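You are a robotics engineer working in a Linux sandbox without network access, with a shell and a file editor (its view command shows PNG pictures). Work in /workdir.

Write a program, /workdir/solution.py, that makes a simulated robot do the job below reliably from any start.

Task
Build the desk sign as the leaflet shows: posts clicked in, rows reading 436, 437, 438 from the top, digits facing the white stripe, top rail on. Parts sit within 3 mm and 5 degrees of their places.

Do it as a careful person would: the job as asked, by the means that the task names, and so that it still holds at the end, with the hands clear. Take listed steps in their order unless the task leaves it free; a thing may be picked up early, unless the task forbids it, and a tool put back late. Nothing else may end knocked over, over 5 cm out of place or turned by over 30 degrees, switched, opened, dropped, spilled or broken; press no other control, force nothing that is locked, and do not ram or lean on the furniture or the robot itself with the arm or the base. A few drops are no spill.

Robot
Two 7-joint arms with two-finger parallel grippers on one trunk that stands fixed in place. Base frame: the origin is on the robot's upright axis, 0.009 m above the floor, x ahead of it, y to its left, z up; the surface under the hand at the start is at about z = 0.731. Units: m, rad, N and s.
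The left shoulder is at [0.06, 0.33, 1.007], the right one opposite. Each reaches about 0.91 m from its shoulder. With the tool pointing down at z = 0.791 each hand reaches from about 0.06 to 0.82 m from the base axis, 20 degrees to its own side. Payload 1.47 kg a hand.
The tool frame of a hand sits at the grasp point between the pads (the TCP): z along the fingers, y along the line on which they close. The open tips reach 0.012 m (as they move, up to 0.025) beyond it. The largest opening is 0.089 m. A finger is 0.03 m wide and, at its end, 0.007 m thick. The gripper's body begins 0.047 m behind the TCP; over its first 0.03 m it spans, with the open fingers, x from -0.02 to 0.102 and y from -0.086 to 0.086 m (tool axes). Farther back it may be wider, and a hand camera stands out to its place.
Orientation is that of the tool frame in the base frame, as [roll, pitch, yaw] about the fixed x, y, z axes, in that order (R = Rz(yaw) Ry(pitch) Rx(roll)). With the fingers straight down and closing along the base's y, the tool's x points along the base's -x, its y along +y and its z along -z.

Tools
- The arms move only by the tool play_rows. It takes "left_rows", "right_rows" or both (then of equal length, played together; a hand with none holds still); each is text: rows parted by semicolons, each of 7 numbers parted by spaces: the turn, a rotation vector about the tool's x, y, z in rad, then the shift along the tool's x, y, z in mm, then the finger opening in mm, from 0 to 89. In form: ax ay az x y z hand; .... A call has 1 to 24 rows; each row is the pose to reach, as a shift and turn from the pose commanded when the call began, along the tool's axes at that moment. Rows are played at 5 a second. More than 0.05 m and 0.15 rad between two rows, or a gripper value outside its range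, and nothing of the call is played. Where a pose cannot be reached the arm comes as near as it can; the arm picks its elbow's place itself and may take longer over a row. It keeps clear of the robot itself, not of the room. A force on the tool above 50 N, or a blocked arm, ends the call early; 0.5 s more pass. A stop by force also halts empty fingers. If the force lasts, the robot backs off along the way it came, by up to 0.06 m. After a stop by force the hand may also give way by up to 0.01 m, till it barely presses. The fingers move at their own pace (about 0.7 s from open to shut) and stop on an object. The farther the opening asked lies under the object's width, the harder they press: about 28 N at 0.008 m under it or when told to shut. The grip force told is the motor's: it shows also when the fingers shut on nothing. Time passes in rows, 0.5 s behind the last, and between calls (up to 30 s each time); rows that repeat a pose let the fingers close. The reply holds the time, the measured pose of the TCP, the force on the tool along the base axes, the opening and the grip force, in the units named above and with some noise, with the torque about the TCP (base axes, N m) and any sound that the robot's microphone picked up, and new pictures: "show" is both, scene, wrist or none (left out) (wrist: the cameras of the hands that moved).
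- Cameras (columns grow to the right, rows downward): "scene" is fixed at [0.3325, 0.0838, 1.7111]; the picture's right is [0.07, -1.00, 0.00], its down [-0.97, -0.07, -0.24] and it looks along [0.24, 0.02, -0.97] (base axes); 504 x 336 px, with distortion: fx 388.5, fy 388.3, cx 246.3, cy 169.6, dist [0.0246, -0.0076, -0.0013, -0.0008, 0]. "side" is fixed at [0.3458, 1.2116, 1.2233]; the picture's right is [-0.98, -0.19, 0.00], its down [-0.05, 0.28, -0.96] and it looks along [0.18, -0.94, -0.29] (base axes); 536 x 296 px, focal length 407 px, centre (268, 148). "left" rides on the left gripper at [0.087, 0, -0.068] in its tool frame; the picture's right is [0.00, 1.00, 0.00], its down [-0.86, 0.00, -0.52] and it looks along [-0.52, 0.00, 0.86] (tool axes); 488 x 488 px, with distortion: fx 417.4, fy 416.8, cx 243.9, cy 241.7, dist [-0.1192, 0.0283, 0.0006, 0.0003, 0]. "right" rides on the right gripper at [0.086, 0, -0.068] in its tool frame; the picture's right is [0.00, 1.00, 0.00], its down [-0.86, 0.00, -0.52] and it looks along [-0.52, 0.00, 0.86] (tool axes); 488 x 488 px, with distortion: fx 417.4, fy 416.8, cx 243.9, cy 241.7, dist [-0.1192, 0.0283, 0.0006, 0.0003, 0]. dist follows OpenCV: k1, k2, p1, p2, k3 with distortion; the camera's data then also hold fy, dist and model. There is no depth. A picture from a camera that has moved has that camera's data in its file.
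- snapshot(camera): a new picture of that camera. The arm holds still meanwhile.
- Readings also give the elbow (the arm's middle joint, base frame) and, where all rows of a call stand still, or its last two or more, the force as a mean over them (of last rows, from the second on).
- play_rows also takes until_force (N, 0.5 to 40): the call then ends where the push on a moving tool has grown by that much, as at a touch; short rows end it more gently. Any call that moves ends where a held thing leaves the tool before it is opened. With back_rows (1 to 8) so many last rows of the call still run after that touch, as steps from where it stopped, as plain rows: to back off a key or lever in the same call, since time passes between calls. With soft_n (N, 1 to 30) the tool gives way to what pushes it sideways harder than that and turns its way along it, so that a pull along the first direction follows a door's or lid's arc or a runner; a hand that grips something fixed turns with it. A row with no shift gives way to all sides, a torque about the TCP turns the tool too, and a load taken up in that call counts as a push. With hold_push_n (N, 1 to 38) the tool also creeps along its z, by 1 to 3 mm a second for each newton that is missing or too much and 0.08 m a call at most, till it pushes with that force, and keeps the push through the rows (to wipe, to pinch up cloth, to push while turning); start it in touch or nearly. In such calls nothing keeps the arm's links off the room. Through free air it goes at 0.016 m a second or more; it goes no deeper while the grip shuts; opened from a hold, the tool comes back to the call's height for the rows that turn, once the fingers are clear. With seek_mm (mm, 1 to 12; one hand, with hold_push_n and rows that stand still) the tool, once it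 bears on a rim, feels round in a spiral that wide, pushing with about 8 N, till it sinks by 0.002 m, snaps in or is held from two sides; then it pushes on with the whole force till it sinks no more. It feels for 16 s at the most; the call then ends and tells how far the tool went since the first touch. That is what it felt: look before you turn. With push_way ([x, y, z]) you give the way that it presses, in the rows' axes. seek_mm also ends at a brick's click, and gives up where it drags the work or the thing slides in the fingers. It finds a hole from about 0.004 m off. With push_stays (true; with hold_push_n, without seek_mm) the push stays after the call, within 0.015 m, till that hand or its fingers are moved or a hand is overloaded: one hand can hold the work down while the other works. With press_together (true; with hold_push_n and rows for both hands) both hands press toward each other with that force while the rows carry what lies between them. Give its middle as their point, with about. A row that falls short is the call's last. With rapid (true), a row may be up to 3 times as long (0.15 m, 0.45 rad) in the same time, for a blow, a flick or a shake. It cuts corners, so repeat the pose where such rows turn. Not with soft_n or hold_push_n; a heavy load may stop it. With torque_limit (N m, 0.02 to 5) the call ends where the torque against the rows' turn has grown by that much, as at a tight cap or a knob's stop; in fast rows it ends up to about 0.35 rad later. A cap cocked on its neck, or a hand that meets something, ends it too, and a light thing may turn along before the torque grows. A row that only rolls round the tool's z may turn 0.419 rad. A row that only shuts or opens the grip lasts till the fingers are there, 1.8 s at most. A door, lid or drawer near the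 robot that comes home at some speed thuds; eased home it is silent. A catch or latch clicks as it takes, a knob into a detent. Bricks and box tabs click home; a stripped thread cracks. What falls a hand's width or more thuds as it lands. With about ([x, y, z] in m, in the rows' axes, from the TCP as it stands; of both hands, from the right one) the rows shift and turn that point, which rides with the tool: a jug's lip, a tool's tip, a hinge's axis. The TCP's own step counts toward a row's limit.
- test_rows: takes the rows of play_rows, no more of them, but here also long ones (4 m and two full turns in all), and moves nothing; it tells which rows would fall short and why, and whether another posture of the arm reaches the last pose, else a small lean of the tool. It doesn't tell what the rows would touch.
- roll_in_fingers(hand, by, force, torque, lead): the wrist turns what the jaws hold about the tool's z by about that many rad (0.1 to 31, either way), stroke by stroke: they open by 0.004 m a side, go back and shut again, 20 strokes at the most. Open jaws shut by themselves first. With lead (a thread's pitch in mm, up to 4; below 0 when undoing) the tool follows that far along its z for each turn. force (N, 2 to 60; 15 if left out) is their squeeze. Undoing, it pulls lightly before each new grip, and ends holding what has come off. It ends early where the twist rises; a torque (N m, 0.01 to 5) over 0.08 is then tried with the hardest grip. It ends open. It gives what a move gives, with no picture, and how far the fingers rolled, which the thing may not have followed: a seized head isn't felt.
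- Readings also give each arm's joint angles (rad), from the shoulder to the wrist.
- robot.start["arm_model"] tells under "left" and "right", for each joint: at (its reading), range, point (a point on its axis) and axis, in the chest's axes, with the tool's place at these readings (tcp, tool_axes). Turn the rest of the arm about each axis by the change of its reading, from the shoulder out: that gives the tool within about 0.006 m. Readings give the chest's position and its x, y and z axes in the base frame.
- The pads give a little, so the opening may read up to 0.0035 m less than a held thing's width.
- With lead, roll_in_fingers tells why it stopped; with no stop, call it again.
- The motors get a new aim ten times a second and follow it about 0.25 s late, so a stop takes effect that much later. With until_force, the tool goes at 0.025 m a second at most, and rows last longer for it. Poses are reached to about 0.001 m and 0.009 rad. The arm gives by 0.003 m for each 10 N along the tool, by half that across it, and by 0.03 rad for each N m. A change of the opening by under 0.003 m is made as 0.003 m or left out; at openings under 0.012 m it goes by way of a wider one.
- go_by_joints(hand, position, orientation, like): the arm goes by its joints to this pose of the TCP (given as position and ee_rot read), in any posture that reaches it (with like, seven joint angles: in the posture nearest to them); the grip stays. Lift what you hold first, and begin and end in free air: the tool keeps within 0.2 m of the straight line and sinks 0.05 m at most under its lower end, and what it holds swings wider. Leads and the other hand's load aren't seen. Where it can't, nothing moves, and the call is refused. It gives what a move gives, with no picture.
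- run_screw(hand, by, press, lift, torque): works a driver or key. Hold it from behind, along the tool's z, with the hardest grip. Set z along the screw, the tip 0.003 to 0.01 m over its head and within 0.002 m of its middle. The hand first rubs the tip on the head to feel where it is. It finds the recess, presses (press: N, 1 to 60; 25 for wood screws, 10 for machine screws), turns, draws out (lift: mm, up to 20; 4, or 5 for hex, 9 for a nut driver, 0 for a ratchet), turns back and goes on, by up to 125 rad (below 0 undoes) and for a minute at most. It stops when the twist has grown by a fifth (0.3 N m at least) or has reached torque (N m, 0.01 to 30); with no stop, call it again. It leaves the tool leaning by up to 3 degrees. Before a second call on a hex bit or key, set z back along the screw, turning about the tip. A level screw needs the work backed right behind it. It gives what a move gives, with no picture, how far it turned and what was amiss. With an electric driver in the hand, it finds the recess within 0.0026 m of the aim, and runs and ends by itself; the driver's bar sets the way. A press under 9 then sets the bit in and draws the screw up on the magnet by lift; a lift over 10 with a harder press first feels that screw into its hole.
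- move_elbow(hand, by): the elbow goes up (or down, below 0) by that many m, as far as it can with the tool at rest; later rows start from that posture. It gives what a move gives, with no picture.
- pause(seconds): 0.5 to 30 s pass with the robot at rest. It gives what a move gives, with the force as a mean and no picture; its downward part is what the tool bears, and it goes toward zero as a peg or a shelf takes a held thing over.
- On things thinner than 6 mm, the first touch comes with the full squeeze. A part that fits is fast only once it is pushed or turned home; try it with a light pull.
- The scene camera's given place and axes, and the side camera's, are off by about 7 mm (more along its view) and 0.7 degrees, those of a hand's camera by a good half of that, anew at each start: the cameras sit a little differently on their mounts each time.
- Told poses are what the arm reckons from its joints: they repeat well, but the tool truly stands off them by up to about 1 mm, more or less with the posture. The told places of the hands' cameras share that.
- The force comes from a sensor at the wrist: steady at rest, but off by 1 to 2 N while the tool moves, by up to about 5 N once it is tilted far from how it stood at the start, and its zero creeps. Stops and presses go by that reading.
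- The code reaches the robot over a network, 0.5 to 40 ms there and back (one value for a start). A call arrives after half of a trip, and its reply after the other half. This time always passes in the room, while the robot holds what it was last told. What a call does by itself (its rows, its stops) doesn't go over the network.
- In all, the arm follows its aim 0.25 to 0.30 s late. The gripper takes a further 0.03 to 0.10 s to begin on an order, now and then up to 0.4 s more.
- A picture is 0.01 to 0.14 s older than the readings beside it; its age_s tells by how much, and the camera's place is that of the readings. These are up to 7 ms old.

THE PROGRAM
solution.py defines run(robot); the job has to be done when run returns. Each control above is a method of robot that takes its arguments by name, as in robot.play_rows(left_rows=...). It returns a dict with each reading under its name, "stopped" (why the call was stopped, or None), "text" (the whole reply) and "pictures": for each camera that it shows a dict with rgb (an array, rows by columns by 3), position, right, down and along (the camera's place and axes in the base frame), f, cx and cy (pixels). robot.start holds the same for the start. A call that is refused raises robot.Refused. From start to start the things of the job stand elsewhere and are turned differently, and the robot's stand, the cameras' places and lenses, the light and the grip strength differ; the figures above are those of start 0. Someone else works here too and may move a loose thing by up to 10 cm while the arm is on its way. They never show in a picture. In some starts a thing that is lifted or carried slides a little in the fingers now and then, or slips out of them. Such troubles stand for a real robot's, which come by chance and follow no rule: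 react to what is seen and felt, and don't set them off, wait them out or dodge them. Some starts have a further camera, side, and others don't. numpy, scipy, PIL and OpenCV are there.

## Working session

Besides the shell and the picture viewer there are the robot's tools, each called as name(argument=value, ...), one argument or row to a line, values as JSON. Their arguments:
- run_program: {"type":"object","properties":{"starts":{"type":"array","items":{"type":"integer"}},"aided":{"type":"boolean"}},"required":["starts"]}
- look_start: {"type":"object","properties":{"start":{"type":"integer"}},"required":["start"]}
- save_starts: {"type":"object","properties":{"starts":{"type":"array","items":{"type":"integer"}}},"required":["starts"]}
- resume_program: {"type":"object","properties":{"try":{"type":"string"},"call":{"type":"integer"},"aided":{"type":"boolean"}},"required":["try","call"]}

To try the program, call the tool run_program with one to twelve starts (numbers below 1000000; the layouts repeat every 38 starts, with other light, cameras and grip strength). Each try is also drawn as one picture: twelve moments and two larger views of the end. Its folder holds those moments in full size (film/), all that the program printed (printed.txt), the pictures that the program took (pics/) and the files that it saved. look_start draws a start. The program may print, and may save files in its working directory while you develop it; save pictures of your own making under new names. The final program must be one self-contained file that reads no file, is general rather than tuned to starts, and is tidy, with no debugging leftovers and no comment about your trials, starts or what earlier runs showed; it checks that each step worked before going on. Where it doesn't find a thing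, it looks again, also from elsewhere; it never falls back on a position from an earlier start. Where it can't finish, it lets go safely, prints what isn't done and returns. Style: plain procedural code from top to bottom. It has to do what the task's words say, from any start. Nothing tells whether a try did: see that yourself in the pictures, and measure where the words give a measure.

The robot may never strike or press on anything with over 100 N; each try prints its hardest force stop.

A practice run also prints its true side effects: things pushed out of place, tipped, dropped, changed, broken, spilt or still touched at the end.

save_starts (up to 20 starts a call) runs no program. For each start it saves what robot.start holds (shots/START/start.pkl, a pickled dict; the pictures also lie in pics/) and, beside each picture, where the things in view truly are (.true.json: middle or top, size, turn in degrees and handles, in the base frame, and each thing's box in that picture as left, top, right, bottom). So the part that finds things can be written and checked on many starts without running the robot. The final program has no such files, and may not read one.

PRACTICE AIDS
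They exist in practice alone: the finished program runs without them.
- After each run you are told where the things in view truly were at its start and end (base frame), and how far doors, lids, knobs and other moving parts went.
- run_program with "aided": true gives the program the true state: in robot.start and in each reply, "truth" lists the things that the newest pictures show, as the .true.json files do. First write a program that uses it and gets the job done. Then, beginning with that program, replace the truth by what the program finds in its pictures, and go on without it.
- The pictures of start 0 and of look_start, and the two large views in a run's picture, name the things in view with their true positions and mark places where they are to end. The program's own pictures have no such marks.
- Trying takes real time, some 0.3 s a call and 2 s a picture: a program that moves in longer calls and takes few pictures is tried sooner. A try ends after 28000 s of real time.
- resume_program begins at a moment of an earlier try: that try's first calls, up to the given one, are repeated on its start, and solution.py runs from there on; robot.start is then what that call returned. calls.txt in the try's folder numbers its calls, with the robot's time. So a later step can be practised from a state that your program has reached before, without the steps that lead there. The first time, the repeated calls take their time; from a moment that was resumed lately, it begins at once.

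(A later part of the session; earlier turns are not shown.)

```bash
cd /workdir && cat src/a_head.py src/b_robot.py src/c_kit.py
```

```text
"""Builds the desk sign: four posts, three rows of digit tiles, the top rail."""
import itertools
from types import SimpleNamespace

import cv2
import numpy as np
from scipy.linalg import block_diag
from scipy.spatial.transform import Rotation

MM = 0.001
HANDS = ("left", "right")
SIDE = {"left": 1, "right": -1}
OTHER = {"left": "right", "right": "left"}
X, Y, Z = np.eye(3)

# All that is known at the moment: the robot, its readings, the kit and the parts.
now = SimpleNamespace()


class Trouble(Exception):
    """A step did not work out; the caller looks again and has another go."""


# ---------------------------------------------------------------- geometry

def frame(position=(0, 0, 0), rotation=np.eye(3)):
    """4 x 4 poses from positions and rotation matrices (single or stacked)."""
    position, rotation = np.asarray(position, float), np.asarray(rotation, float)
    pose = np.zeros(np.broadcast_shapes(position.shape[:-1], rotation.shape[:-2]) + (4, 4))
    pose[..., :3, :3], pose[..., :3, 3], pose[..., 3, 3] = rotation, position, 1
    return pose


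def spin(vector):
    """Rotation matrices from rotation vectors."""
    vector = np.asarray(vector, float)
    return Rotation.from_rotvec(vector.reshape(-1, 3)).as_matrix().reshape(vector.shape + (3,))


def turn(axis, degrees):
    return frame(rotation=spin(np.multiply.outer(np.radians(degrees), axis)))


def apply(pose, points):
    return points @ np.swapaxes(pose[..., :3, :3], -1, -2) + (pose[..., None, :3, 3] if pose.ndim > 2 else pose[:3, 3])


def nudged(pose, twist):
    """The pose shifted by twist[:3] and turned about its origin by twist[3:], in base axes."""
    return frame(pose[..., :3, 3] + twist[..., :3], spin(twist[..., 3:]) @ pose[..., :3, :3])


def difference(pose, reference):
    """The twist that nudges the reference onto the pose."""
    relative = pose[..., :3, :3] @ np.swapaxes(reference[..., :3, :3], -1, -2)
    angles = Rotation.from_matrix(relative.reshape(-1, 3, 3)).as_rotvec().reshape(relative.shape[:-1])
    return np.concatenate([pose[..., :3, 3] - reference[..., :3, 3], angles], -1)


def raised(pose, height):
    return frame(np.multiply.outer(height, Z)) @ pose


def length(vectors):
    return np.linalg.norm(vectors, axis=-1)


def unit(vectors):
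    return vectors / np.maximum(length(vectors), 1e-12)[..., None]


def blocks(spans, scale=1.0):
    """Boxes as (poses, half sizes) from rows of x0, x1, y0, y1, z0, z1 in mm."""
    spans = np.reshape(spans, (-1, 3, 2)) * MM * scale
    return frame(spans.mean(2)), np.abs(spans[..., 1] - spans[..., 0]) / 2


def placed(pose, boxes):
    return pose[..., None, :, :] @ boxes[0], boxes[1]


def joined(groups):
    return np.concatenate([g[0] for g in groups], -3), np.concatenate([g[1] for g in groups])


def clearance(boxes, obstacles, far=0.04):
    """Least gap between each stacked set of boxes and the obstacles; below 0 they overlap."""
    (poses, halves), (fixed, sizes) = boxes, obstacles
    poses = poses.reshape(-1, len(halves), 4, 4)
    gaps = np.full(len(poses), far)
    extent = np.einsum("nbij,bj->nbi", np.abs(poses[..., :3, :3]), halves)
    for pose, size in zip(fixed, sizes):
        apart = np.abs(poses[..., :3, 3] - pose[:3, 3]) - extent - np.abs(pose[:3, :3]) @ size
        n, b = np.nonzero(apart.max(-1) < gaps.clip(0)[:, None])
        if len(n):
            local = np.linalg.inv(pose) @ poses[n, b]
            own = np.swapaxes(local[:, :3, :3], 1, 2)
            crossed = unit(np.cross(own[:, :, None], np.eye(3)).reshape(-1, 9, 3) + 1e-9)
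            axes = np.concatenate([own, np.broadcast_to(np.eye(3), own.shape), crossed], 1)
            reach = np.abs(axes) @ size + (np.abs(axes @ local[:, :3, :3]) * halves[b, None]).sum(-1)
            np.minimum.at(gaps, n, (np.abs(axes @ local[:, :3, 3:])[..., 0] - reach).max(1))
    return gaps


def hidden(eye, points, boxes, slack=0.0):
    """Which points have a box between them and the eye (a box around the eye does not count)."""
    inverse = np.linalg.inv(boxes[0])
    origin, halves = apply(inverse, eye[None]), (boxes[1][:, None] + slack).clip(0)
    rays = apply(inverse, points) - origin + 1e-12
    low, high = (-halves - origin) / rays, (halves - origin) / rays
    enter, leave = np.minimum(low, high).max(-1), np.maximum(low, high).min(-1)
    return ((enter < leave) & (enter < 1) & (enter > 0)).any(0)


# ---------------------------------------------------------------- the arms

REST = np.array([0.5, -0.3, -0.5, 1.7, -0.2, 1.5, -1.2])    # elbow up and a little outward
OPEN = 0.088


def tool(hand):
    angles = Rotation.from_euler("xyz", now.readings[hand + "_ee_rot"])
    return frame(now.readings[hand + "_position"], angles.as_matrix())


def joints(hand):
    return np.array(now.readings[hand + "_joint angles"])


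def force(hand):
    return np.array(now.readings[hand + "_contact_force"])


def opening(hand):
    return float(np.clip(now.readings[hand + "_gripper_width"], 0, OPEN))


def tip_depth(gap):
    """How far the finger tips reach beyond the TCP at an opening."""
    return np.sqrt(0.055 ** 2 - (gap / 2 - 0.009) ** 2) - 0.030


def pads(hand, gap):
    """The pose of the point between the pads where they hold a part."""
    return tool(hand) @ frame((tip_depth(gap) - 0.008) * Z)


def hand_boxes(gap):
    """The gripper with its camera and wrist, in the tool frame."""
    inner, tip = gap / 2 / MM, tip_depth(gap) / MM
    fingers = [(-x, x, s * (inner + y0), s * (inner + y1), tip - z1, tip - z0)
               for x, y0, y1, z0, z1 in ((15, 0, 6, 0, 38), (8, 6, 13, 6, 40), (16, 3, 20, 38, 55), (16, 3, 41, 51, 100))
               for s in (1, -1)]
    return blocks(fingers + [(-24, 24, -54, 54, -75, -47), (-38, 38, -54, 54, -150, -70), (67, 107, -17, 17, -88, -46),
                             (-57, 80, -22, 22, -122, -76), (-46, 46, -46, 46, -295, -150)])


def chain(hand, angles):
    """Tool poses, joint points and joint axes for stacked joint angles."""
    model = now.robot.start["arm_model"][hand]
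    pose = frame(np.tile(now.readings["chest position"], (len(angles), 1)), np.transpose(now.readings["chest axes"]))
    points, axes = [], []
    for k, (point, axis) in enumerate(zip(np.array(model["point"]), unit(np.array(model["axis"])))):
        points.append(pose[:, :3, :3] @ point + pose[:, :3, 3])
        axes.append(pose[:, :3, :3] @ axis)
        rotation = spin(np.outer(angles[:, k] - model["at"][k], axis))
        pose = pose @ frame(point - rotation @ point, rotation)
    return pose @ frame(model["tcp"], np.transpose(model["tool_axes"])), np.stack(points, 1), np.stack(axes, 1)


def link_boxes(hand, angles):
    """Upper arm and forearm as boxes in the base frame."""
    points = chain(hand, angles)[1]
    start, end = points[:, [0, 3]], points[:, [3, 5]]
    along = unit(end - start)
    across = unit(np.cross(along, Y + 1e-3))
    halves = np.c_[length(end - start)[0] / 2 + 0.05, np.full((2, 2), 0.055)]
    return frame((start + end) / 2, np.stack([along, across, np.cross(along, across)], -1)), halves


def arm_boxes(hand):
    links = link_boxes(hand, joints(hand)[None])
    return joined([placed(tool(hand), hand_boxes(opening(hand))), (links[0][0], links[1])])


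def postures(hand, poses, seeds=None):
    """Joint angles for stacked tool poses, and the room (rad) they leave to the joints' limits."""
    limits = np.array(now.robot.start["arm_model"][hand]["range"])
    limits[3, 0] = 0.5                                           # the arm is straight here
    angles = np.tile(REST, (len(poses), 1)) if seeds is None else np.array(seeds)
    for step in range(22):
        reached, points, axes = chain(hand, angles)
        if step == 0 and seeds is None:
            swing = np.einsum("nij,nik->njk", reached[:, :3, :3], poses[:, :3, :3])
            roll = np.arctan2(swing[:, 1, 0] - swing[:, 0, 1], swing[:, 0, 0] + swing[:, 1, 1])
            angles[:, 6] += roll * np.sum(axes[:, 6] * reached[:, :3, 2], -1)
            continue
        angles[:, 6] = (angles[:, 6] + np.pi) % (2 * np.pi) - np.pi if seeds is None else angles[:, 6]
        error = difference(poses, reached) * [1, 1, 1, 0.3, 0.3, 0.3]
        jacobian = np.concatenate([np.cross(axes, reached[:, None, :3, 3] - points), 0.3 * axes], -1)
        pull = (REST - angles) * [0.1, 0, 0.4, 0, 0.1, 0, 0] * (step < 16)
        normal = np.swapaxes(jacobian, 1, 2) @ jacobian + 2e-4 * np.eye(6)
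        change = pull + (jacobian @ np.linalg.solve(normal, (error - (pull[:, None] @ jacobian)[:, 0])[..., None]))[..., 0]
        angles += change / np.maximum(1, np.abs(change).max(1, keepdims=True) / 0.5)
        angles[:, :6] = angles[:, :6].clip(*limits[:6].T)
    room = np.minimum(angles - limits[:, 0], limits[:, 1] - angles).min(1)
    return angles, np.where(length(error) < 0.002, room, -1.0)


def note(reply):
    """Keeps the readings of a reply and any click in it, and watches over the part that is held."""
    now.readings, part = reply, now.held
    now.clicked |= any(word in line for line in reply["text"].splitlines() if "heard" in line for word in ("snap", "click"))
    if part is not None:
        part.pose = tool(part.hand) @ part.in_hand
        if opening(part.hand) < part.gripped - 0.003:
            now.held = None
            lose(part, "it slipped out of the fingers")
    return reply


def lose(part, why):
    """Marks a part as one that has to be looked for."""
    part.last, part.pose = part.pose, None
    raise Trouble(why)


def play(hand, steps, gap=None, **options):
    """Plays poses given in the tool frame as it stands; tells whether the call ran to its end."""
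    now.gap[hand] = now.gap[hand] if gap is None else gap
    rows = [[*twist[3:], *twist[:3] / MM, now.gap[hand] / MM] for twist in difference(steps, np.eye(4))]
    text = "; ".join(" ".join("%.4f" % value for value in row) for row in rows)
    try:
        reply = note(now.robot.play_rows(**{hand + "_rows": text}, **options))
    except now.robot.Refused as refusal:
        raise Trouble("move refused: %s" % refusal)
    return not reply["stopped"] and "out of reach" not in reply["text"]


def grip(hand, gap):
    play(hand, np.eye(4)[None], gap)


def line(start, end, count):
    return nudged(start, np.outer(np.arange(1, count + 1) / count, difference(end, start)))


def follow(hand, path, **options):
    """Plays a list of base-frame poses, in as many calls as that takes; it ends where the hand is stopped or falls short."""
    for chunk in np.array_split(path, -(-len(path) // 24)):
        if not play(hand, np.linalg.inv(tool(hand)) @ chunk, **options) or length(difference(chunk[-1], tool(hand))[3:]) > 0.1:
            return False
    return True


def row_count(start, end, stride):
    twist = difference(end, start)
    return int(max(length(twist[:3]) / stride, length(twist[3:]) / 0.12)) + 1


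def rows_along(corners, stride):
    return np.concatenate([line(a, b, row_count(a, b, stride)) for a, b in zip(corners, corners[1:])])


def move(hand, goal, stride=0.02, **options):
    """Straight to the goal in rows of the given length."""
    return follow(hand, rows_along([tool(hand), goal], stride), **options)


def free_hands():
    return [hand for hand in HANDS if now.held is None or now.held.hand != hand]


def carried_boxes(hand):
    """The hand and what it holds, in the tool frame."""
    boxes = hand_boxes(max(opening(hand), now.gap[hand]))
    if hand not in free_hands():
        boxes = joined([boxes, placed(now.held.in_hand, now.held.shape.boxes)])
    return boxes


def arm_gaps(hand, poses, seeds, obstacles):
    """How far the upper arm and forearm keep from the obstacles with the tool at each pose; -1 where it is out of reach."""
    angles, room = postures(hand, poses, np.broadcast_to(seeds, (len(poses), 7)))
    return np.where(room > 0, clearance(link_boxes(hand, angles), obstacles), -1)


def exits(hand, pose, posture, obstacles):
    """Points to which a hand can go from a pose straight and without turning, and the gaps that it has there."""
    outward = SIDE[hand] * Y
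    ways = unit(np.array([Z, -X, outward, Z - X, outward - X, Z + outward, Z - X + outward, -pose[:3, 2]]))
    shifts = ways[:, None] * np.arange(0, 0.245, 0.01)[:, None]
    gaps = clearance(placed(frame(shifts) @ pose, carried_boxes(hand)), obstacles).reshape(shifts.shape[:2])
    wanted = np.minimum(0.012, min(0.01, gaps[0, 0] - 0.002) + 0.1 * length(shifts[..., :2]))
    free = np.logical_and.accumulate(gaps >= wanted, 1) & np.isin(np.arange(25), (3, 7, 12, 18, 24))
    shifts, gaps = np.vstack([np.zeros(3), shifts[free]]), np.append(gaps[0, 0], gaps[free])
    keep = arm_gaps(hand, frame(shifts) @ pose, posture, obstacles) > 0
    keep[0] = True
    return pose[:3, 3] + shifts[keep], gaps[keep]


def route(hand, goal, posture):
    """Legs of a free path to the goal: straight out, across with the wrist turning the way its joints do, and straight in."""
    start, obstacles = tool(hand), joined([scene_boxes(now.held), arm_boxes(OTHER[hand])])
    (outs, out_gaps), (ins, in_gaps) = exits(hand, start, joints(hand), obstacles), exits(hand, goal, posture, obstacles)
    i, j = np.indices((len(outs), len(ins))).reshape(2, -1)
    span = length(outs[i] - ins[j])
    low = np.maximum(0, now.table + 0.13 - outs[i, 2]) + np.maximum(0, now.table + 0.13 - ins[j, 2])
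    order = np.argsort(length(outs[i] - outs[0]) + span + length(ins[j] - ins[0]) + 3 * low * (span > 0.08) + 0.02 * (i > 0) + 0.02 * (j > 0))
    share = np.linspace(0, 1, 41)[:, None]
    seeds = joints(hand) + share * (posture - joints(hand))
    rotations = np.concatenate([[start[:3, :3]], chain(hand, seeds[1:-1])[0][:, :3, :3], [goal[:3, :3]]])
    swing = length(difference(frame(rotation=rotations[1:]), frame(rotation=rotations[:-1]))).sum()
    arm_margin = min(0.01, clearance(link_boxes(hand, seeds[[0, -1]]), obstacles).min() - 0.005)
    for wanted, widening in ((0.015, 0.2), (0.004, 0.05)):
        tried = 0
        for batch in np.array_split(order, len(order) // 30 + 1):
            paths = frame(outs[i[batch], None] + share * (ins[j[batch]] - outs[i[batch]])[:, None], rotations)
            gaps = clearance(placed(paths, carried_boxes(hand)), obstacles).reshape(len(batch), -1)
            gone = widening * (span[batch, None] + 0.1 * swing)
            least = np.minimum(out_gaps[i[batch], None] + gone * share.T, in_gaps[j[batch], None] + gone * (1 - share.T)) - 0.002
            for path in paths[(gaps >= np.minimum(wanted, least)).all(1)][:8]:
                tried += 1
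                if arm_gaps(hand, path[4:-1:4], seeds[4:-1:4], obstacles).min() > arm_margin:
                    count = int(max(length((path[0] - path[-1])[:3, 3]) / 0.035, swing / 0.1, np.ptp(seeds, axis=0).max() / 0.11)) + 1
                    across = path[np.unique(np.linspace(0, 40, count + 1).round().astype(int))]
                    legs = zip(([start, path[0]], across, [path[-1], goal]), (out_gaps[0], 2 * wanted, in_gaps[0]))
                    return [rows_along(leg, np.clip(2 * gap, 0.012, 0.045)) for leg, gap in legs if np.ptp(leg, axis=0).max() > 1e-4]
            if tried > 60:
                break
    return None


def travel(hand, goal, posture=None):
    """Takes the hand to the goal through free air."""
    legs = route(hand, goal, postures(hand, goal[None])[0][0] if posture is None else posture)
    if legs is None:
        raise Trouble("no free way for the %s hand" % hand)
    for leg in legs:
        if not follow(hand, leg):
            raise Trouble("the %s hand was stopped on its way" % hand)
    miss = difference(goal, tool(hand))
    if length(miss[:3]) > 0.01 or length(miss[3:]) > 0.06:
        raise Trouble("the %s hand fell short" % hand)


def parking(hand):
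    return frame([0.30, 0.42 * SIDE[hand], now.table + 0.36]) @ turn(Z, 60 * SIDE[hand]) @ turn(Y, 180)


def go_home(hand):
    """By the joints to the parking place, which also unwinds the arm."""
    goal = parking(hand)
    angles = Rotation.from_matrix(goal[:3, :3]).as_euler("xyz")
    try:
        note(now.robot.go_by_joints(hand=hand, position=goal[:3, 3].tolist(), orientation=angles.tolist(),
                                    like=postures(hand, goal[None])[0][0].tolist()))
    except now.robot.Refused:
        return False
    return True


def park(hand):
    """Takes a hand out of the way; if the other one bars that, it goes first."""
    goal = parking(hand)
    posture = postures(hand, goal[None])[0][0]
    if length(difference(goal, tool(hand))) > 0.05:
        if route(hand, goal, posture) is None:
            travel(OTHER[hand], parking(OTHER[hand]))
        travel(hand, goal, posture)
    if np.abs(joints(hand) - posture).max() > 0.25:
        go_home(hand)


# ---------------------------------------------------------------- the kit
# Proportions in mm; now.scale, which is measured, gives the real sizes. The foot's frame has its origin
# on top of it, x away from the white stripe, y along the row of sockets and z up. The board with its
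# racks has the same frame as long as the foot, which stands loose on it, has not shifted.

MAT, TABLE = -22, -32
SOCKETS = (75, 25, -25, -75)
HOLDERS = [(18, y) for y in (225, 165, -165, -225)]
SLOTS = [(x, y) for x in (-128, -55) for y in (258, 200, 142, -142, -200, -258)]
POST_LOW, POST_SHOULDER, POST_TOP = -14, 121, 129       # heights on a seated post
HOLDER_TOP = -7.5
TILE = (6, 44, 40)
RAIL = (22, 172, 16)
ROWS = ("438", "437", "436")                            # from the bottom up

# Colour steps that are expected from outside to inside of an outline.
ANY, BRIGHT, DARK = (0, 0, 0), (1, 1, 1), (-1, -1, -1)
WOOD, NAVY = (1, 0, -1), (-0.5, -0.5, 1)


def edge(start, end, faces, outward, tint, pitch):
    """Sample rows along an edge: point, direction, the two faces that meet there, outward direction, tint."""
    start, end = np.array(start, float), np.array(end, float)
    count = max(3, int(length(end - start) / pitch))
    points = start + np.outer((np.arange(count) + 0.8) / (count + 0.6), end - start)
    return np.array([[point, unit(end - start), *faces, unit(outward), tint] for point in points])


def box_edges(span, tint=ANY, corner=0, pitch=4, top_only=False):
    """The edges of a box; its upright corners may be rounded."""
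    span, rows = np.reshape(span, (3, 2)).astype(float), []
    for along, (a, b) in enumerate(((1, 2), (0, 2), (0, 1))):
        for i, j in itertools.product((0, 1), (0, 1)):
            if (top_only and (along == 2 or j == 0)) or (corner and along == 2):
                continue
            ends = np.zeros((2, 3))
            ends[:, along], ends[:, a], ends[:, b] = span[along] + [corner, -corner], span[a, i], span[b, j]
            faces = np.eye(3)[a] * (2 * i - 1), np.eye(3)[b] * (2 * j - 1)
            rows.append(edge(*ends, faces, faces[0] + faces[1], tint, pitch))
    return np.concatenate(rows)


def mark_edges(x0, x1, y0, y1, z, tint, face=Z, pitch=4):
    """The outline of a stripe or a hole on a level face."""
    sides = (((x0, y0), (x0, y1), -X), ((x1, y0), (x1, y1), X), ((x0, y0), (x1, y0), -Y), ((x0, y1), (x1, y1), Y))
    return np.concatenate([edge((*a, z), (*b, z), (face, face), outward, tint, pitch) for a, b, outward in sides])


def centred(size):
    return [side * extent / 2 for extent in size for side in (-1, 1)]


def make_shape(spans, edges, hull=None, same=(), alike=(), wobble=(3, 3), colour_weight=0.4):
    """Boxes, edge samples, outer edges and inner points of a thing, and the turns that leave it the same or alike."""
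    edges, hull, boxes = np.concatenate(edges), np.concatenate(hull or edges[:1]), blocks(spans, now.scale)
    edges[:, 0] *= MM * now.scale
    hull[:, 0] *= MM * now.scale
    random, volumes = np.random.default_rng(0), boxes[1].prod(1)
    chosen = random.choice(len(volumes), 50, p=volumes / volumes.sum())
    core = boxes[0][chosen, :3, 3] + boxes[1][chosen] * random.uniform(-0.85, 0.85, (50, 3))
    middle = (edges[:, 0].min(0) + edges[:, 0].max(0)) / 2
    same, alike = (frame(middle) @ np.array([np.eye(4), *turns]) @ frame(-middle) for turns in (same, alike))
    return SimpleNamespace(boxes=boxes, edges=edges, hull=hull, core=core, middle=middle, same=same, alike=alike,
                           wobble=wobble, colour_weights=np.full(50, colour_weight))


def build_shapes():
    block, stripe = (-29, 29, -95, 95, MAT, 0), (-25.5, -19.1, -88, 88, 0, 0.05)
    sockets = [mark_edges(-6.25, 6.25, y - 5.25, y + 5.25, 0, DARK, pitch=2) for y in SOCKETS]
    foot = make_shape([block, stripe], [mark_edges(*stripe[:5], BRIGHT, pitch=3), box_edges(block, DARK, 7, 6, True)] + sockets)

    plates = [(-165, 45, -300, 300, TABLE, MAT - 0.6), (-162.5, 42.5, -297.5, 297.5, MAT - 1, MAT)]
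    racks = [(x - 11, x + 11, y - 86, y + 86, MAT, -14.3) for x in (-128, -55) for y in (200, -200)]
    holders = [(2, 34, y - 50, y + 50, MAT, HOLDER_TOP) for y in (195, -195)]
    walls = [(x, x + 7, *rest) for x0, x1, *rest in racks for x in (x0, x1 - 7)]
    board = make_shape(plates + walls + holders, [box_edges(span, WOOD, 3, 6, True) for span in racks + holders])

    flanges = [(x - 2.2, x + 2.2, -7, 7, 0, POST_SHOULDER) for x in (5.8, -5.8)]
    peg, tenon = (-3.2, 3.2, -2.5, 2.5, POST_SHOULDER, POST_TOP), (-5.75, 5.75, -4.75, 4.75, POST_LOW, 0)
    sharp = np.concatenate([box_edges(span) for span in flanges])
    sharp = sharp[(np.abs(sharp[:, 0, 0]) > 5.5) | (sharp[:, 0, 2] < POST_SHOULDER - 5)]       # the grooves flare at the top
    ends = [box_edges(np.add(span, (0, 0, 0, 0, 0.6, -0.6)), pitch=2) for span in (peg, tenon)]
    post = make_shape(flanges + [(-4, 4, -2.5, 2.5, 0, POST_SHOULDER), peg, tenon],
                      [sharp, ends[0][ends[0][:, 0, 2] > POST_SHOULDER + 1], ends[1][ends[1][:, 0, 2] < -1]],
                      [box_edges(span) for span in ((-8, 8, -7, 7, 0, POST_SHOULDER), peg, tenon)], [turn(Z, 180)],
                      [turn(Z, 90), turn(X, 180), turn(X, 180) @ turn(Z, 90)], ((2.5, 2.5, 7), (2.5, 2.5, 15)))

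    half_turns = turn(np.eye(3), 180)
    tile = make_shape([centred(TILE)], [box_edges(centred(TILE), NAVY, pitch=3)], None, half_turns, [turn(X, 90)], (3, 8), 0.6)

    holes = [mark_edges(-3.7, 3.7, y - 3, y + 3, side * RAIL[2] / 2, DARK, side * Z) for y in SOCKETS for side in (1, -1)]
    rail = make_shape([centred(RAIL)], [box_edges(centred(RAIL), ANY, 2)] + holes, None, half_turns, [turn(Y, 90)], ((2.5, 7, 2.5), (2, 15, 2)))

    leaflet = make_shape([(0, 4, -215, 215, 0, 300)], [edge((0, -180, 0), (0, 180, 0), (-X, X), -Z, ANY, 4)], colour_weight=0.6)
    across = np.random.default_rng(0).permutation(np.linspace(-190, 190, 50))
    on_card = np.arange(50) % 2 == 0                    # the others lie on the table in front of it
    leaflet.core = (np.outer(across, Y) + np.where(on_card[:, None], 7 * Z, (-7, 0, -4))) * MM
    leaflet.colour_weights *= np.where(on_card, 1, -1)
    now.shapes = {"foot": foot, "board": board, "post": post, "tile": tile, "rail": rail, "leaflet": leaflet}


def on_board(x, y, z):
    """The pose of a point of the board, given in the kit's proportions."""
    return now.board @ frame(np.array([x, y, z]) * MM * now.scale)


def on_foot(x, y, z):
    return now.foot @ frame(np.array([x, y, z]) * MM * now.scale)


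def surroundings():
    """The room beside the work, where things may stand that the program has not looked at."""
    if now.board is None:
        return blocks((150, 1500, -1500, 1500, -200, 0))
    return placed(now.board, blocks([(-300, 400, y, 2 * y, TABLE, 130) for y in (430, -430)]))


def scene_boxes(skip=None, table=True):
    """All that stands in the way, save one part."""
    groups = [placed(frame([0, 0, now.table]), blocks((150, 1500, -1500, 1500, -200, 0)))] if table else []
    if now.board is not None:
        groups += [placed(now.foot, now.shapes["foot"].boxes), placed(now.board, now.shapes["board"].boxes)]
    groups += [placed(part.pose, part.shape.boxes) for part in now.parts if part is not skip and part.pose is not None]
    return joined(groups)
```

```bash
cd /workdir && cat src/d_cam.py src/e_fit.py src/f_search.py
```

```text
# ---------------------------------------------------------------- cameras

def camera_pose(picture):
    axes = np.transpose([picture["right"], picture["down"], picture["along"]])
    return frame(picture["position"], Rotation.from_matrix(axes).as_matrix())


def photo(name):
    """A new picture with its camera's data and the arms as they stood."""
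    picture = now.robot.snapshot(camera=name)["pictures"][name]
    image = cv2.GaussianBlur(picture["rgb"].astype(np.float32), (0, 0), 0.6)
    return SimpleNamespace(name=name, image=image, told=camera_pose(picture),
                           pose=camera_pose(picture) @ now.mount.get(name, np.eye(4)),
                           focal=np.array([picture["f"], picture.get("fy", picture["f"])]),
                           centre=np.array([picture["cx"], picture["cy"]]), lens=picture.get("dist", np.zeros(5)),
                           arms=joined([arm_boxes(hand) for hand in HANDS]))


def project(view, points):
    """Pixels of base-frame points; what lies far outside the view lands outside the picture."""
    local = (points - view.pose[:3, 3]) @ view.pose[:3, :3]
    x, y = np.moveaxis((local[..., :2] / np.maximum(local[..., 2:], 1e-3)).clip(-1.1, 1.1), -1, 0)
    k1, k2, p1, p2, k3 = view.lens
    r2 = x * x + y * y
    gain = 1 + r2 * (k1 + r2 * (k2 + r2 * k3))
    bent = np.stack([x * gain + 2 * p1 * x * y + p2 * (r2 + 2 * x * x), y * gain + p1 * (r2 + 2 * y * y) + 2 * p2 * x * y], -1)
    return bent * view.focal + view.centre


def inside(view, pixels, border=3):
    return ((pixels > border) & (pixels < np.array(view.image.shape[1::-1]) - 1 - border)).all(-1)


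def sample(image, pixels):
    """Image values at a two-dimensional array of pixels."""
    return cv2.remap(image, pixels.astype(np.float32), None, cv2.INTER_LINEAR, borderMode=cv2.BORDER_REPLICATE)


def vantage(hand, target, bearing, slope, distance, must_see=None, dip=0.0):
    """Takes a hand's camera as near as may be to a view of the target and returns the picture.

    The bearing is that of the camera from the target (0: on the robot's side, 90: left of it),
    the slope is its angle from straight above. Room is left for the other arm to go down by dip.
    """
    options = np.array(list(itertools.product((0, -15, 15, -30, 30, -50, 50), (0, -10, 10, -20), (1, 1.25, 1.6), range(-180, 180, 20))))
    axes = turn(Z, -bearing - options[:, 0]) @ turn(Y, 180 - slope - options[:, 1]) @ turn(Z, 90 + options[:, 3])
    cameras = frame(target) @ axes @ frame(np.outer(-distance * options[:, 2], Z))
    poses = cameras @ np.linalg.inv(now.camera[hand])
    tilt = np.degrees(np.arccos(-poses[:, 2, 2]))
    keep = tilt < 58
    poses, cameras, options, tilt = poses[keep], cameras[keep], options[keep], tilt[keep]
    angles, room = postures(hand, poses)
    cost = (np.abs(options[:, 0]) / 20 + np.abs(options[:, 1]) / 10 + 4 * (options[:, 2] - 1) + tilt / 60
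            + 0.25 * np.abs(angles - joints(hand)).max(1) + 2 * np.maximum(0, 0.6 - room) + np.maximum(0, 0.4 - angles[:, 5]))
    scene, other = scene_boxes(), arm_boxes(OTHER[hand])
    taken = joined([scene, other, placed(frame(-dip * Z), other)])
    free = (clearance(placed(poses, hand_boxes(OPEN)), joined([taken, surroundings()])) > 0.03) & (room > 0.3)
    free &= clearance(link_boxes(hand, angles), taken) > 0.025
    ranked = np.nonzero(free)[0][np.argsort(cost[free])][:150]
    if must_see is not None:
        blocked = [hidden(cameras[k, :3, 3], must_see, joined([scene, other]), -0.002).mean() for k in ranked]
        ranked = ranked[np.argsort(cost[ranked] + 6 * np.array(blocked))]
    now.gap[hand] = OPEN
    for k in ranked[:6]:
        if route(hand, poses[k], angles[k]) is not None:
            travel(hand, poses[k], angles[k])
            return photo(hand)
    raise Trouble("no place for the %s camera" % hand)


# ---------------------------------------------------------------- fitting outlines to pictures

def outline(view, edges, pose):
    """Base-frame points, pixels, outward picture normals and tints of a shape's edge samples."""
    points, vectors = apply(pose, edges[:, 0]), edges[:, 1:5] @ pose[:3, :3].T
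    pixels = project(view, points)
    tangent = project(view, points + MM * vectors[:, 0]) - pixels
    normals = unit(tangent)[:, ::-1] * [1, -1]
    normals *= np.where(((project(view, points + MM * vectors[:, 3]) - pixels) * normals).sum(1) < 0, -1, 1)[:, None]
    facing = np.einsum("nkj,nj->nk", vectors[:, 1:3], unit(view.pose[:3, 3] - points))
    crease = (facing.min(1) > 0) & (length(vectors[:, 1] - vectors[:, 2]) > 0.1)
    usable = (facing.max(1) > 0.1) & inside(view, pixels) & (length(tangent) > 0.2)
    return points, pixels, normals, edges[:, 5] * ~crease[:, None], usable


def find_edges(view, pixels, normals, tints, sigma):
    """Offset along each normal of the likeliest picture edge, and how strong that edge is (0 to 1)."""
    reach = int(2.5 * np.max(sigma)) + 3
    steps = np.arange(-reach, reach + 1)
    across = pixels[:, None] + steps[:, None] * normals[:, None]
    profile = np.mean([sample(view.image, across + k * normals[:, None, ::-1] * [1, -1]) for k in (-1.5, 0, 1.5)], 0)
    inner, outer = profile[:, :-2], profile[:, 2:]
    slope = length(inner - outer)
    before, peak, after = slope[:, :-2], slope[:, 1:-1], slope[:, 2:]
    offsets = steps[2:-2] + (0.5 * (before - after) / np.minimum(before - 2 * peak + after, -1e-6)).clip(-0.5, 0.5)
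    contrast = peak / (length(inner + outer)[:, 1:-1] / 2 + 30)
    step = np.log((profile[:, :-4] + 10) / (profile[:, 4:] + 10))
    right_way = (step * tints[:, None]).sum(-1) > -0.01
    strength = contrast ** 2 / (contrast ** 2 + 0.04 ** 2) * (peak >= before) * (peak > after) * right_way
    index = np.arange(len(pixels)), (strength * np.exp(-0.5 * (offsets / np.reshape(sigma, (-1, 1))) ** 2)).argmax(1)
    return offsets[index], strength[index]


def spread(shift, angle):
    """Information matrix of a twist that is known to within these mm and degrees."""
    return np.diag(np.r_[np.broadcast_to(shift, 3) * MM, np.radians(np.broadcast_to(angle, 3))] ** -2.0)


def fit(views, part=None, pose=None, information=spread(1, 1), start=4.0, calibrate=False):
    """Moves the foot, the board, one loose part and the cameras till the outlines lie on the pictures' edges.

    The part starts from the pose, which is trusted as far as the information says. With calibrate, the foot and
    the board move as one, and their height, the kit's scale and the cameras' mounts are found too. Nothing is
    stored: for each of the three the result tells its pose and how many of its edge samples were seen and found.
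    """
    foot, board, loose, growth, first_mount, first_view = 0, 0 if calibrate else 1, 2, 3, 4, 6       # rows of the state
    origins = np.array([now.foot, now.board, now.foot if part is None else pose])
    bodies = [(now.shapes["foot"], now.foot, foot), (now.shapes["board"], now.board, board)]
    bodies += [(other.shape, other.pose, foot) for other in now.parts if other.seated and other is not part]
    bodies += [] if part is None else [(part.shape, pose, loose)]
    level = spread(20, (0.05, 0.05, 5)) if calibrate else spread((1.5, 1.5, 0.05), (0.02, 0.02, 0.6))
    mount = spread(3.5, 0.4) if calibrate else spread(0.01, 0.001)
    priors = [level, level, information, np.eye(6) / (0.05 if calibrate else 1e-5) ** 2, mount, mount] + [spread(0.5, 0.1)] * len(views)
    mean, state = np.zeros((2, len(priors), 6))
    mean[first_mount:first_view] = [-difference(now.mount[hand], np.eye(4)) * calibrate for hand in HANDS]
    state[first_view:] = [difference(view.pose, view.told @ now.mount[view.name]) for view in views]
    scene, visible = scene_boxes(part, table=False), {}
    schedule = [*np.geomspace(start, 0.8, 3 + int(3 * np.log(start / 0.8))), 0.8, 0.8]
    for round_, blur in enumerate(schedule):
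        mounts = {hand: nudged(now.mount[hand], state[first_mount + k]) for k, hand in enumerate(HANDS)}
        poses = nudged(origins, state[:growth])
        solids = scene if part is None else joined([scene, placed(poses[loose], part.shape.boxes)])
        normal = block_diag(*priors)
        right = normal @ (mean - state).ravel()
        found, seen = np.zeros((2, len(origins)))
        for v, view in enumerate(views):
            view.pose = nudged(view.told @ mounts[view.name], state[first_view + v])
            eye, axes = view.pose[:3, 3], view.pose[:3, :3]
            for b, (shape, own, row) in enumerate(bodies):
                moved = poses[row] @ np.linalg.inv(origins[row]) @ own @ np.diag([*np.full(3, 1 + state[growth, 0]), 1])
                points, pixels, normals, tints, usable = outline(view, shape.edges, moved)
                if round_ in (0, len(schedule) - 3):
                    unmoved = points if row == loose else apply(own, shape.edges[:, 0])
                    visible[v, b] = ~(hidden(eye, unmoved, solids, -0.0003) | hidden(eye, unmoved, view.arms, 0.001))
                keep = usable & visible[v, b]
                if not keep.any():
                    continue
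                points, pixels, normals = points[keep], pixels[keep], normals[keep]
                nearness = np.maximum(1, 0.2 / length(points - eye))
                sigma, levers = blur * nearness, points - poses[row, :3, 3]
                offsets, strength = find_edges(view, pixels, normals, tints[keep], sigma)
                gradient = np.stack([((project(view, points + 1e-4 * axis) - pixels) * normals).sum(1) / 1e-4 for axis in np.eye(3)], 1)
                slopes = np.zeros((len(points), *state.shape))
                slopes[:, row] = np.c_[gradient, np.cross(levers, gradient)]
                slopes[:, growth, 0] = (gradient * levers).sum(1)
                slopes[:, first_view + v] = -np.c_[gradient, np.cross(points - eye, gradient)]
                slopes[:, first_mount + HANDS.index(view.name)] = (slopes[:, first_view + v].reshape(-1, 2, 3) @ axes).reshape(-1, 6)
                slopes = slopes.reshape(len(points), -1)
                weights = strength / (1 + (offsets / sigma) ** 2) ** 2 / sigma ** 2
                normal += slopes.T @ (slopes * weights[:, None])
                right += slopes.T @ (weights * offsets)
                if b < 2 or row == loose:                # the seated parts only help to place the foot
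                    found[row] += (strength * (np.abs(offsets) < 1.3 * nearness)).sum()
                    seen[row] += len(points)
        state += np.linalg.solve(normal, right).reshape(state.shape)
    fitted = [SimpleNamespace(pose=pose, seen=count, share=hits / max(count, 20), merit=(hits - 0.35 * count) / len(views))
              for pose, hits, count in zip(nudged(origins, state[:growth]), found, seen)]
    return SimpleNamespace(foot=fitted[foot], board=fitted[board], part=fitted[loose], scale=now.scale * (1 + state[growth, 0]), mounts=mounts)


# ---------------------------------------------------------------- searching pictures for a shape

def sight_lines(view):
    """Base-frame directions of the picture's blocks of two by two pixels."""
    height, width = view.image.shape[:2]
    pixels = np.mgrid[:height:2, :width:2][::-1].transpose(1, 2, 0) + 0.5
    matrix = np.array([[view.focal[0], 0, view.centre[0]], [0, view.focal[1], view.centre[1]], [0, 0, 1]])
    flat = cv2.undistortPoints(pixels.reshape(-1, 1, 2), matrix, np.array(view.lens, float))[:, 0]
    return (unit(np.c_[flat, np.ones(len(flat))]) @ view.pose[:3, :3].T).reshape(*pixels.shape[:2], 3)


def render(view, boxes):
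    """For every pixel, the distance to the nearest of the boxes and the number of the face that is met."""
    rays, eye = sight_lines(view), view.pose[:3, 3]
    depth, face = np.full(rays.shape[:2], 9.0), np.zeros(rays.shape[:2])
    for k, (pose, half) in enumerate(zip(*boxes)):
        towards = pose[:3, 3] - eye
        cone = np.sqrt(max(0, 1 - (length(half) / length(towards)) ** 2)) or -1
        near = np.nonzero(rays @ unit(towards) > cone)
        local, origin = rays[near] @ pose[:3, :3] + 1e-12, -towards @ pose[:3, :3]
        low, high = (-half - origin) / local, (half - origin) / local
        entries = np.minimum(low, high)
        enter = entries.max(1)
        hit = (enter > 0) & (enter < np.maximum(low, high).min(1)) & (enter < depth[near])
        near = near[0][hit], near[1][hit]
        depth[near], face[near] = enter[hit], 3 * k + 1 + entries.argmax(1)[hit]
    return [cv2.resize(a, view.image.shape[1::-1], interpolation=cv2.INTER_NEAREST).astype(np.float32) for a in (depth, face)]


def edge_field(image):
    """Thin picture edges as vectors: the length is the strength, the angle twice that of the normal."""
    smooth = cv2.GaussianBlur(image, (0, 0), 0.7)
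    dx, dy = (cv2.Sobel(smooth, cv2.CV_32F, *order) / 4 for order in ((1, 0), (0, 1)))
    field = np.dstack([(dx * dx - dy * dy).sum(2), 2 * (dx * dy).sum(2)])
    slope, angle = np.sqrt(length(field)), np.arctan2(field[..., 1], field[..., 0]) / 2
    pixels = np.mgrid[:slope.shape[0], :slope.shape[1]][::-1].transpose(1, 2, 0)
    step = np.dstack([np.cos(angle), np.sin(angle)])
    ridge = (slope >= sample(slope, pixels + step)) & (slope > sample(slope, pixels - step))
    contrast = slope / (length(smooth) + 30)
    return (unit(field) * (ridge * contrast ** 2 / (contrast ** 2 + 0.04 ** 2))[..., None]).astype(np.float32)


def likeness(view, kind):
    """From -1 to 1, how well each pixel's colour suits a tile (navy) or the rest (neutral and lighter than the mat)."""
    tone = np.log(cv2.GaussianBlur(view.image, (0, 0), 1.0) + 10)
    light = tone.mean(2) - now.mat_light[view.name]
    tone -= now.white[view.name]
    tone -= tone.mean(2, keepdims=True)
    if kind == "tile":
        navy = ((tone @ NAVY - 0.22) / 0.08).clip(-1, 1).astype(np.float32)
        return np.maximum(navy, cv2.morphologyEx(navy, cv2.MORPH_CLOSE, np.ones((9, 9))) / 2)
    lighter = np.maximum((light - 0.06) / 0.1, np.minimum(-0.3, (light + 0.3) / 0.3))
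    return np.minimum((0.13 - length(tone)) / 0.06, lighter).clip(-1, 1) * {"leaflet": 1, "rail": 0.4, "post": 0.1}[kind]


def remember(views):
    """Keeps pictures of the work as it was found, to tell later what is new in a view."""
    now.album = [(view, render(view, joined([scene_boxes(), view.arms]))[0]) for view in views]


def covered(view, groups):
    """The pixels on or next to any of these groups of boxes."""
    return cv2.dilate(render(view, joined(groups))[1], np.ones((5, 5))) > 0


def novelty(view, field, part):
    """For each pixel, from near 0 where its edge belongs to a known thing or was there before, to 1 where it is new."""
    depth, face = render(view, joined([scene_boxes(part), view.arms]))
    square = np.ones((5, 5))
    old = 0.7 * (cv2.dilate(face, square) != cv2.erode(face, square))
    points = view.pose[:3, 3] + cv2.resize(sight_lines(view), depth.shape[::-1]) * cv2.blur(depth, (3, 3))[..., None]
    for earlier, earlier_depth in now.album:
        pixels = project(earlier, points)
        shown = inside(earlier, pixels) & (np.abs(sample(earlier_depth, pixels) - length(points - earlier.pose[:3, 3])) < 0.005)
        before = cv2.GaussianBlur(edge_field(sample(earlier.image, pixels)), (0, 0), 1.5)
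        old = np.maximum(old, 8 * (before * unit(field)).sum(2) * cv2.erode(shown.astype(np.uint8), square))
    return (1 - old.clip(0, 0.85)) * np.where(over_work(points), 1, 0.3)


def over_work(points):
    return (np.abs(apply(np.linalg.inv(now.board), points)[..., :2]) < [0.27, 0.48]).all(-1)


def clues(view, part, anywhere=False):
    """What a search for a part goes by: edges at three blurs, colour, and the depth of known things.

    For a part that may lie anywhere, only new edges count in full. The colour of a grey part counts only then.
    """
    depth = render(view, joined([scene_boxes(part, table=False), view.arms]))[0]
    field, colour = edge_field(view.image), likeness(view, part.kind) * (anywhere or part.kind in ("tile", "leaflet"))
    if anywhere:
        known = [placed(other.pose, other.shape.boxes) for other in now.parts if other is not part and other.pose is not None]
        on_known = covered(view, known + [view.arms])
        field *= (novelty(view, field, part) * np.where(on_known, 0.45, 1) * ~covered(view, [view.arms]))[..., None]
        colour[on_known] = colour[on_known].clip(-1, 0)
    layers = [np.dstack([cv2.GaussianBlur(field, (0, 0), blur) * 2.5 * blur, cv2.GaussianBlur(colour, (0, 0), blur / 2), depth])
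              .astype(np.float32) for blur in (5, 2.5, 1.2)]
    return SimpleNamespace(view=view, layers=layers)


def score(shape, poses, evidence, level, count=60):
    """How well a shape at each of the poses suits the pictures; about 1 at best."""
    if len(poses) > 4000:
        return np.concatenate([score(shape, chunk, evidence, level, count) for chunk in np.array_split(poses, len(poses) // 2000)])
    edges = shape.hull[np.linspace(0, len(shape.hull) - 1, min(count, len(shape.hull))).astype(int)].astype(np.float32)
    poses, (total, looks) = poses.astype(np.float32), np.zeros((2, len(poses)))
    points, ahead = apply(poses, edges[:, 0]), apply(poses, edges[:, 0] + np.float32(MM) * edges[:, 1])
    core = apply(poses, shape.core[:count // 4].astype(np.float32))
    for clue in evidence:
        view, eye = clue.view, clue.view.pose[:3, 3]
        local_eye = ((eye - poses[:, :3, 3])[:, None] @ poses[:, :3, :3])[:, 0]
        rim = np.multiply(*(local_eye @ edges[:, k].T - (edges[:, k] * edges[:, 0]).sum(1) for k in (2, 3))) < 0
        pixels, distance = project(view, points), length(points - eye)
        dx, dy = np.moveaxis(project(view, ahead) - pixels, -1, 0)
        values, size = sample(clue.layers[level], pixels), dx * dx + dy * dy + 1e-9
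        agree = ((values[..., 0] * (dy * dy - dx * dx) - 2 * values[..., 1] * dx * dy) / size).clip(-0.2, 0.9)
        weight = rim * np.sqrt(size) * distance
        shown = inside(view, pixels) & (distance < values[..., 3] + 0.004)
        weight *= shown / (weight.sum(1, keepdims=True) + 1e-9)
        total += (weight * (agree - 0.2)).sum(1)
        pixels = project(view, core)
        values = sample(clue.layers[level], pixels)
        shown = inside(view, pixels) & (length(core - eye) < values[..., 3] + 0.006)
        total += (shape.colour_weights[:count // 4] * values[..., 2] * shown).mean(1)
        looks += np.maximum(shown.mean(1), weight.sum(1))
    return total / (looks + 1)


def climb(shape, seeds, evidence, wobble, keep=150, first=0):
    """Improves the best seeds by ever smaller random changes; wobble turns six normal numbers into a twist."""
    random = np.random.default_rng(0)
    poses = seeds[np.argsort(-score(shape, seeds, evidence, first, 56))[:keep]]
    for level, size, count in ((0, 1.0, 90), (1, 0.5, 140), (2, 0.25, 200))[first:]:
        values = score(shape, poses, evidence, level, count)
        for _ in range(8):
            twists = size * random.normal(size=(8, len(poses), 6)) * (random.random((8, len(poses), 6)) < 0.5)
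            children = wobble(poses, twists)
            gains = score(shape, children.reshape(-1, 4, 4), evidence, level, count).reshape(8, -1)
            better = gains.max(0) > values
            poses[better], values[better] = children[gains.argmax(0), np.arange(len(poses))][better], gains.max(0)[better]
        order = np.argsort(-values)[:max(6, len(poses) // 3)]
        poses, values = poses[order], values[order]
    return poses, values


def about_own_axes(shift, angle, centre=(0, 0, 0)):
    """A wobble for climb, of these mm and degrees along and about the shape's own axes."""
    sizes = np.r_[np.broadcast_to(shift, 3) * MM, np.radians(np.broadcast_to(angle, 3))]
    return lambda poses, twists: poses @ nudged(frame(centre), twists * sizes) @ frame(np.negative(centre))


def along_edges(points, along, roll):
    """Poses with their y axes along the given directions, rolled about them from where their x axes are level."""
    flat = unit(np.cross(along, Z + 1e-6))
    return frame(points, np.stack([flat, along, np.cross(flat, along)], -1)) @ turn(Y, roll)


def edge_pieces(part, evidence, near):
    """Short straight pieces in space, over the work or near a point, that lie on edges in all pictures; the best first."""
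    random, pieces = np.random.default_rng(1), []
    reach = length(part.shape.hull[:, 0] - part.shape.middle).max()
    pairs = list(itertools.permutations(evidence, 2))
    for pair in pairs:
        eye, layer, count = pair[0].view.pose[:3, 3], cv2.resize(pair[0].layers[2], None, fx=0.5, fy=0.5), 200000 // len(pairs)
        interest = (length(layer[..., :2]).clip(0, 0.8) ** 3 * cv2.dilate(layer[..., 2] + 1.05, np.ones((5, 5))) ** 2).ravel().astype(float)
        rays = sight_lines(pair[0].view).reshape(-1, 3)[random.choice(interest.size, count, p=interest / interest.sum())]
        points = eye + rays * ((now.table + 0.19 * random.random(count) ** 1.7 - eye[2]) / np.minimum(rays[:, 2], -0.1))[:, None]
        points, planes = points[over_work(points) if near is None else length(points - near) < reach + 0.015], []
        for clue in pair:
            view = clue.view
            column, row = project(view, points).round().clip(0, np.subtract(view.image.shape[1::-1], 1)).astype(int).T
            angle = np.arctan2(*clue.layers[1][row, column, 1::-1].T) / 2
            planes.append(np.cross(points - view.pose[:3, 3], np.c_[-np.sin(angle), np.cos(angle)] @ view.pose[:3, :2].T))
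        level = random.random((len(points), 1)) < 0.3
        pieces.append(along_edges(points, unit(np.cross(planes[0], np.where(level, Z, planes[1]))), 0))
    piece = make_shape([centred((1, 1, 1))], [edge(-300 * reach * Y, 300 * reach * Y, (-X, X), Z, ANY, 1)], colour_weight=0.1)
    pieces = np.concatenate(pieces)
    pieces = pieces[np.argsort(-score(piece, pieces, evidence, 1, 5))[:10000]]
    return pieces[np.sort(np.unique(pieces[:, :3, 3] // 0.005, axis=0, return_index=True)[1])]


def edge_seeds(part, evidence, near, count=50000):
    """Poses of a part that put one of its edges on one of the likeliest pieces, and in which it about rests on something."""
    random, pieces, hull = np.random.default_rng(1), edge_pieces(part, evidence, near)[:1500], part.shape.hull
    roll = 90 * random.integers(4, size=count) + random.normal(size=count) * random.choice([1, 30], count)
    edges = frame(hull[:, 0], np.stack([hull[:, 2], hull[:, 1], np.cross(hull[:, 2], hull[:, 1])], -1))
    edges = np.linalg.inv(np.concatenate([edges, edges @ turn(X, 180)]))
    seeds = pieces[(len(pieces) * random.random(count) ** 2).astype(int)] @ turn(Y, roll) @ edges[random.integers(len(edges), size=count)]
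    seeds = seeds[(seeds[:, 2, :3] @ hull[::7, 0].T).min(1) + seeds[:, 2, 3] > now.table - 0.008]
    seeds = seeds[np.argsort(-score(part.shape, seeds, evidence, 1, 56))[:6000]]
    return seeds[np.argsort(np.abs(clearance(placed(seeds, part.shape.boxes), scene_boxes(part), 0.02)) > 0.008, kind="stable")[:400]]


def distinct(shape, poses, count):
    """The first poses that differ from one another by more than the shape's own symmetry."""
    kept = []
    for pose in poses:
        twists = difference(pose @ shape.same, np.array(kept)[:, None]) if kept else np.ones((1, 6))
        if (length(twists * [1, 1, 1, 0.03, 0.03, 0.03]) > 0.004).all():
            kept.append(pose)
    return np.array(kept[:count])


def tipped(shape, pose):
    """The pose turned about the shape's top and about its middle: till its most nearly upright axis is upright, and to and fro."""
    k = np.abs(pose[2, :3]).argmax()
    up = np.eye(3)[k] * np.sign(pose[2, k])
    turns = np.vstack([np.cross(up, pose[2, :3]), *(angle * np.delete(np.eye(3), k, 0) for angle in (-0.18, 0.18))])
    top = shape.middle + up * np.ptp(shape.hull[:, 0, k]) / 2
    return [*(pose @ frame(top, spin(turns)) @ frame(-top)), pose @ frame(shape.middle, spin(turns[0])) @ frame(-shape.middle)]


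def best_fit(part, candidates, views):
    """Fits the part from each candidate pose: (merit, share of its outline that was found, pose), the best first.

    A pose loses merit where the part would hover or sink into something.
    """
    results = []
    body = [boxes[:3] for boxes in part.shape.boxes]            # a post without its peg and tenon
    for candidate in candidates:
        fitted = fit(views, part, candidate, spread(5, 8), 2.5).part
        gaps = [clearance(placed(fitted.pose, boxes), scene_boxes(part))[0] for boxes in (body, part.shape.boxes)]
        results.append((fitted.merit - 4000 * max(0, -gaps[0] - 0.002, gaps[1] - 0.003), fitted.share, fitted.pose))
    return sorted(results, key=lambda result: -result[0])


def check_racks(views):
    """Tiles that were knocked lean in their slots; notes that for those in view."""
    for tile in now.parts:
        if tile.kind == "tile" and tile.pose is not None and not tile.seated and tile is not now.held:
            pivot = frame(-0.016 * now.scale * Z)
            leans = [fit(views, tile, pose, spread(1, 2), 1.5).part for pose in tile.pose @ pivot @ turn(Y, [0, -12, 12]) @ np.linalg.inv(pivot)]
            best = max(leans, key=lambda fitted: fitted.merit)
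            if best.share > 0.6 and best.merit > leans[0].merit + 5:
                tile.pose = best.pose


def search(part, views, near=None, hunches=()):
    """Likely poses of a part that may lie anywhere on the work, or else near a point, as best_fit gives them."""
    evidence, shape = [clues(view, part, True) for view in views], part.shape
    wobble = about_own_axes(*shape.wobble, shape.middle)
    poses = climb(shape, edge_seeds(part, evidence, near), evidence, wobble, 400, 1)[0]
    results = best_fit(part, [*hunches, *distinct(shape, poses, 8)], views)
    for _ in range(2):
        best = results[0][2]
        variants = [climb(shape, np.array([pose] * 6), evidence, wobble, first=2)[0][0] for pose in best @ shape.alike[1:]]
        results = sorted(results + best_fit(part, tipped(shape, best) + variants, views), key=lambda result: -result[0])
    return results
```

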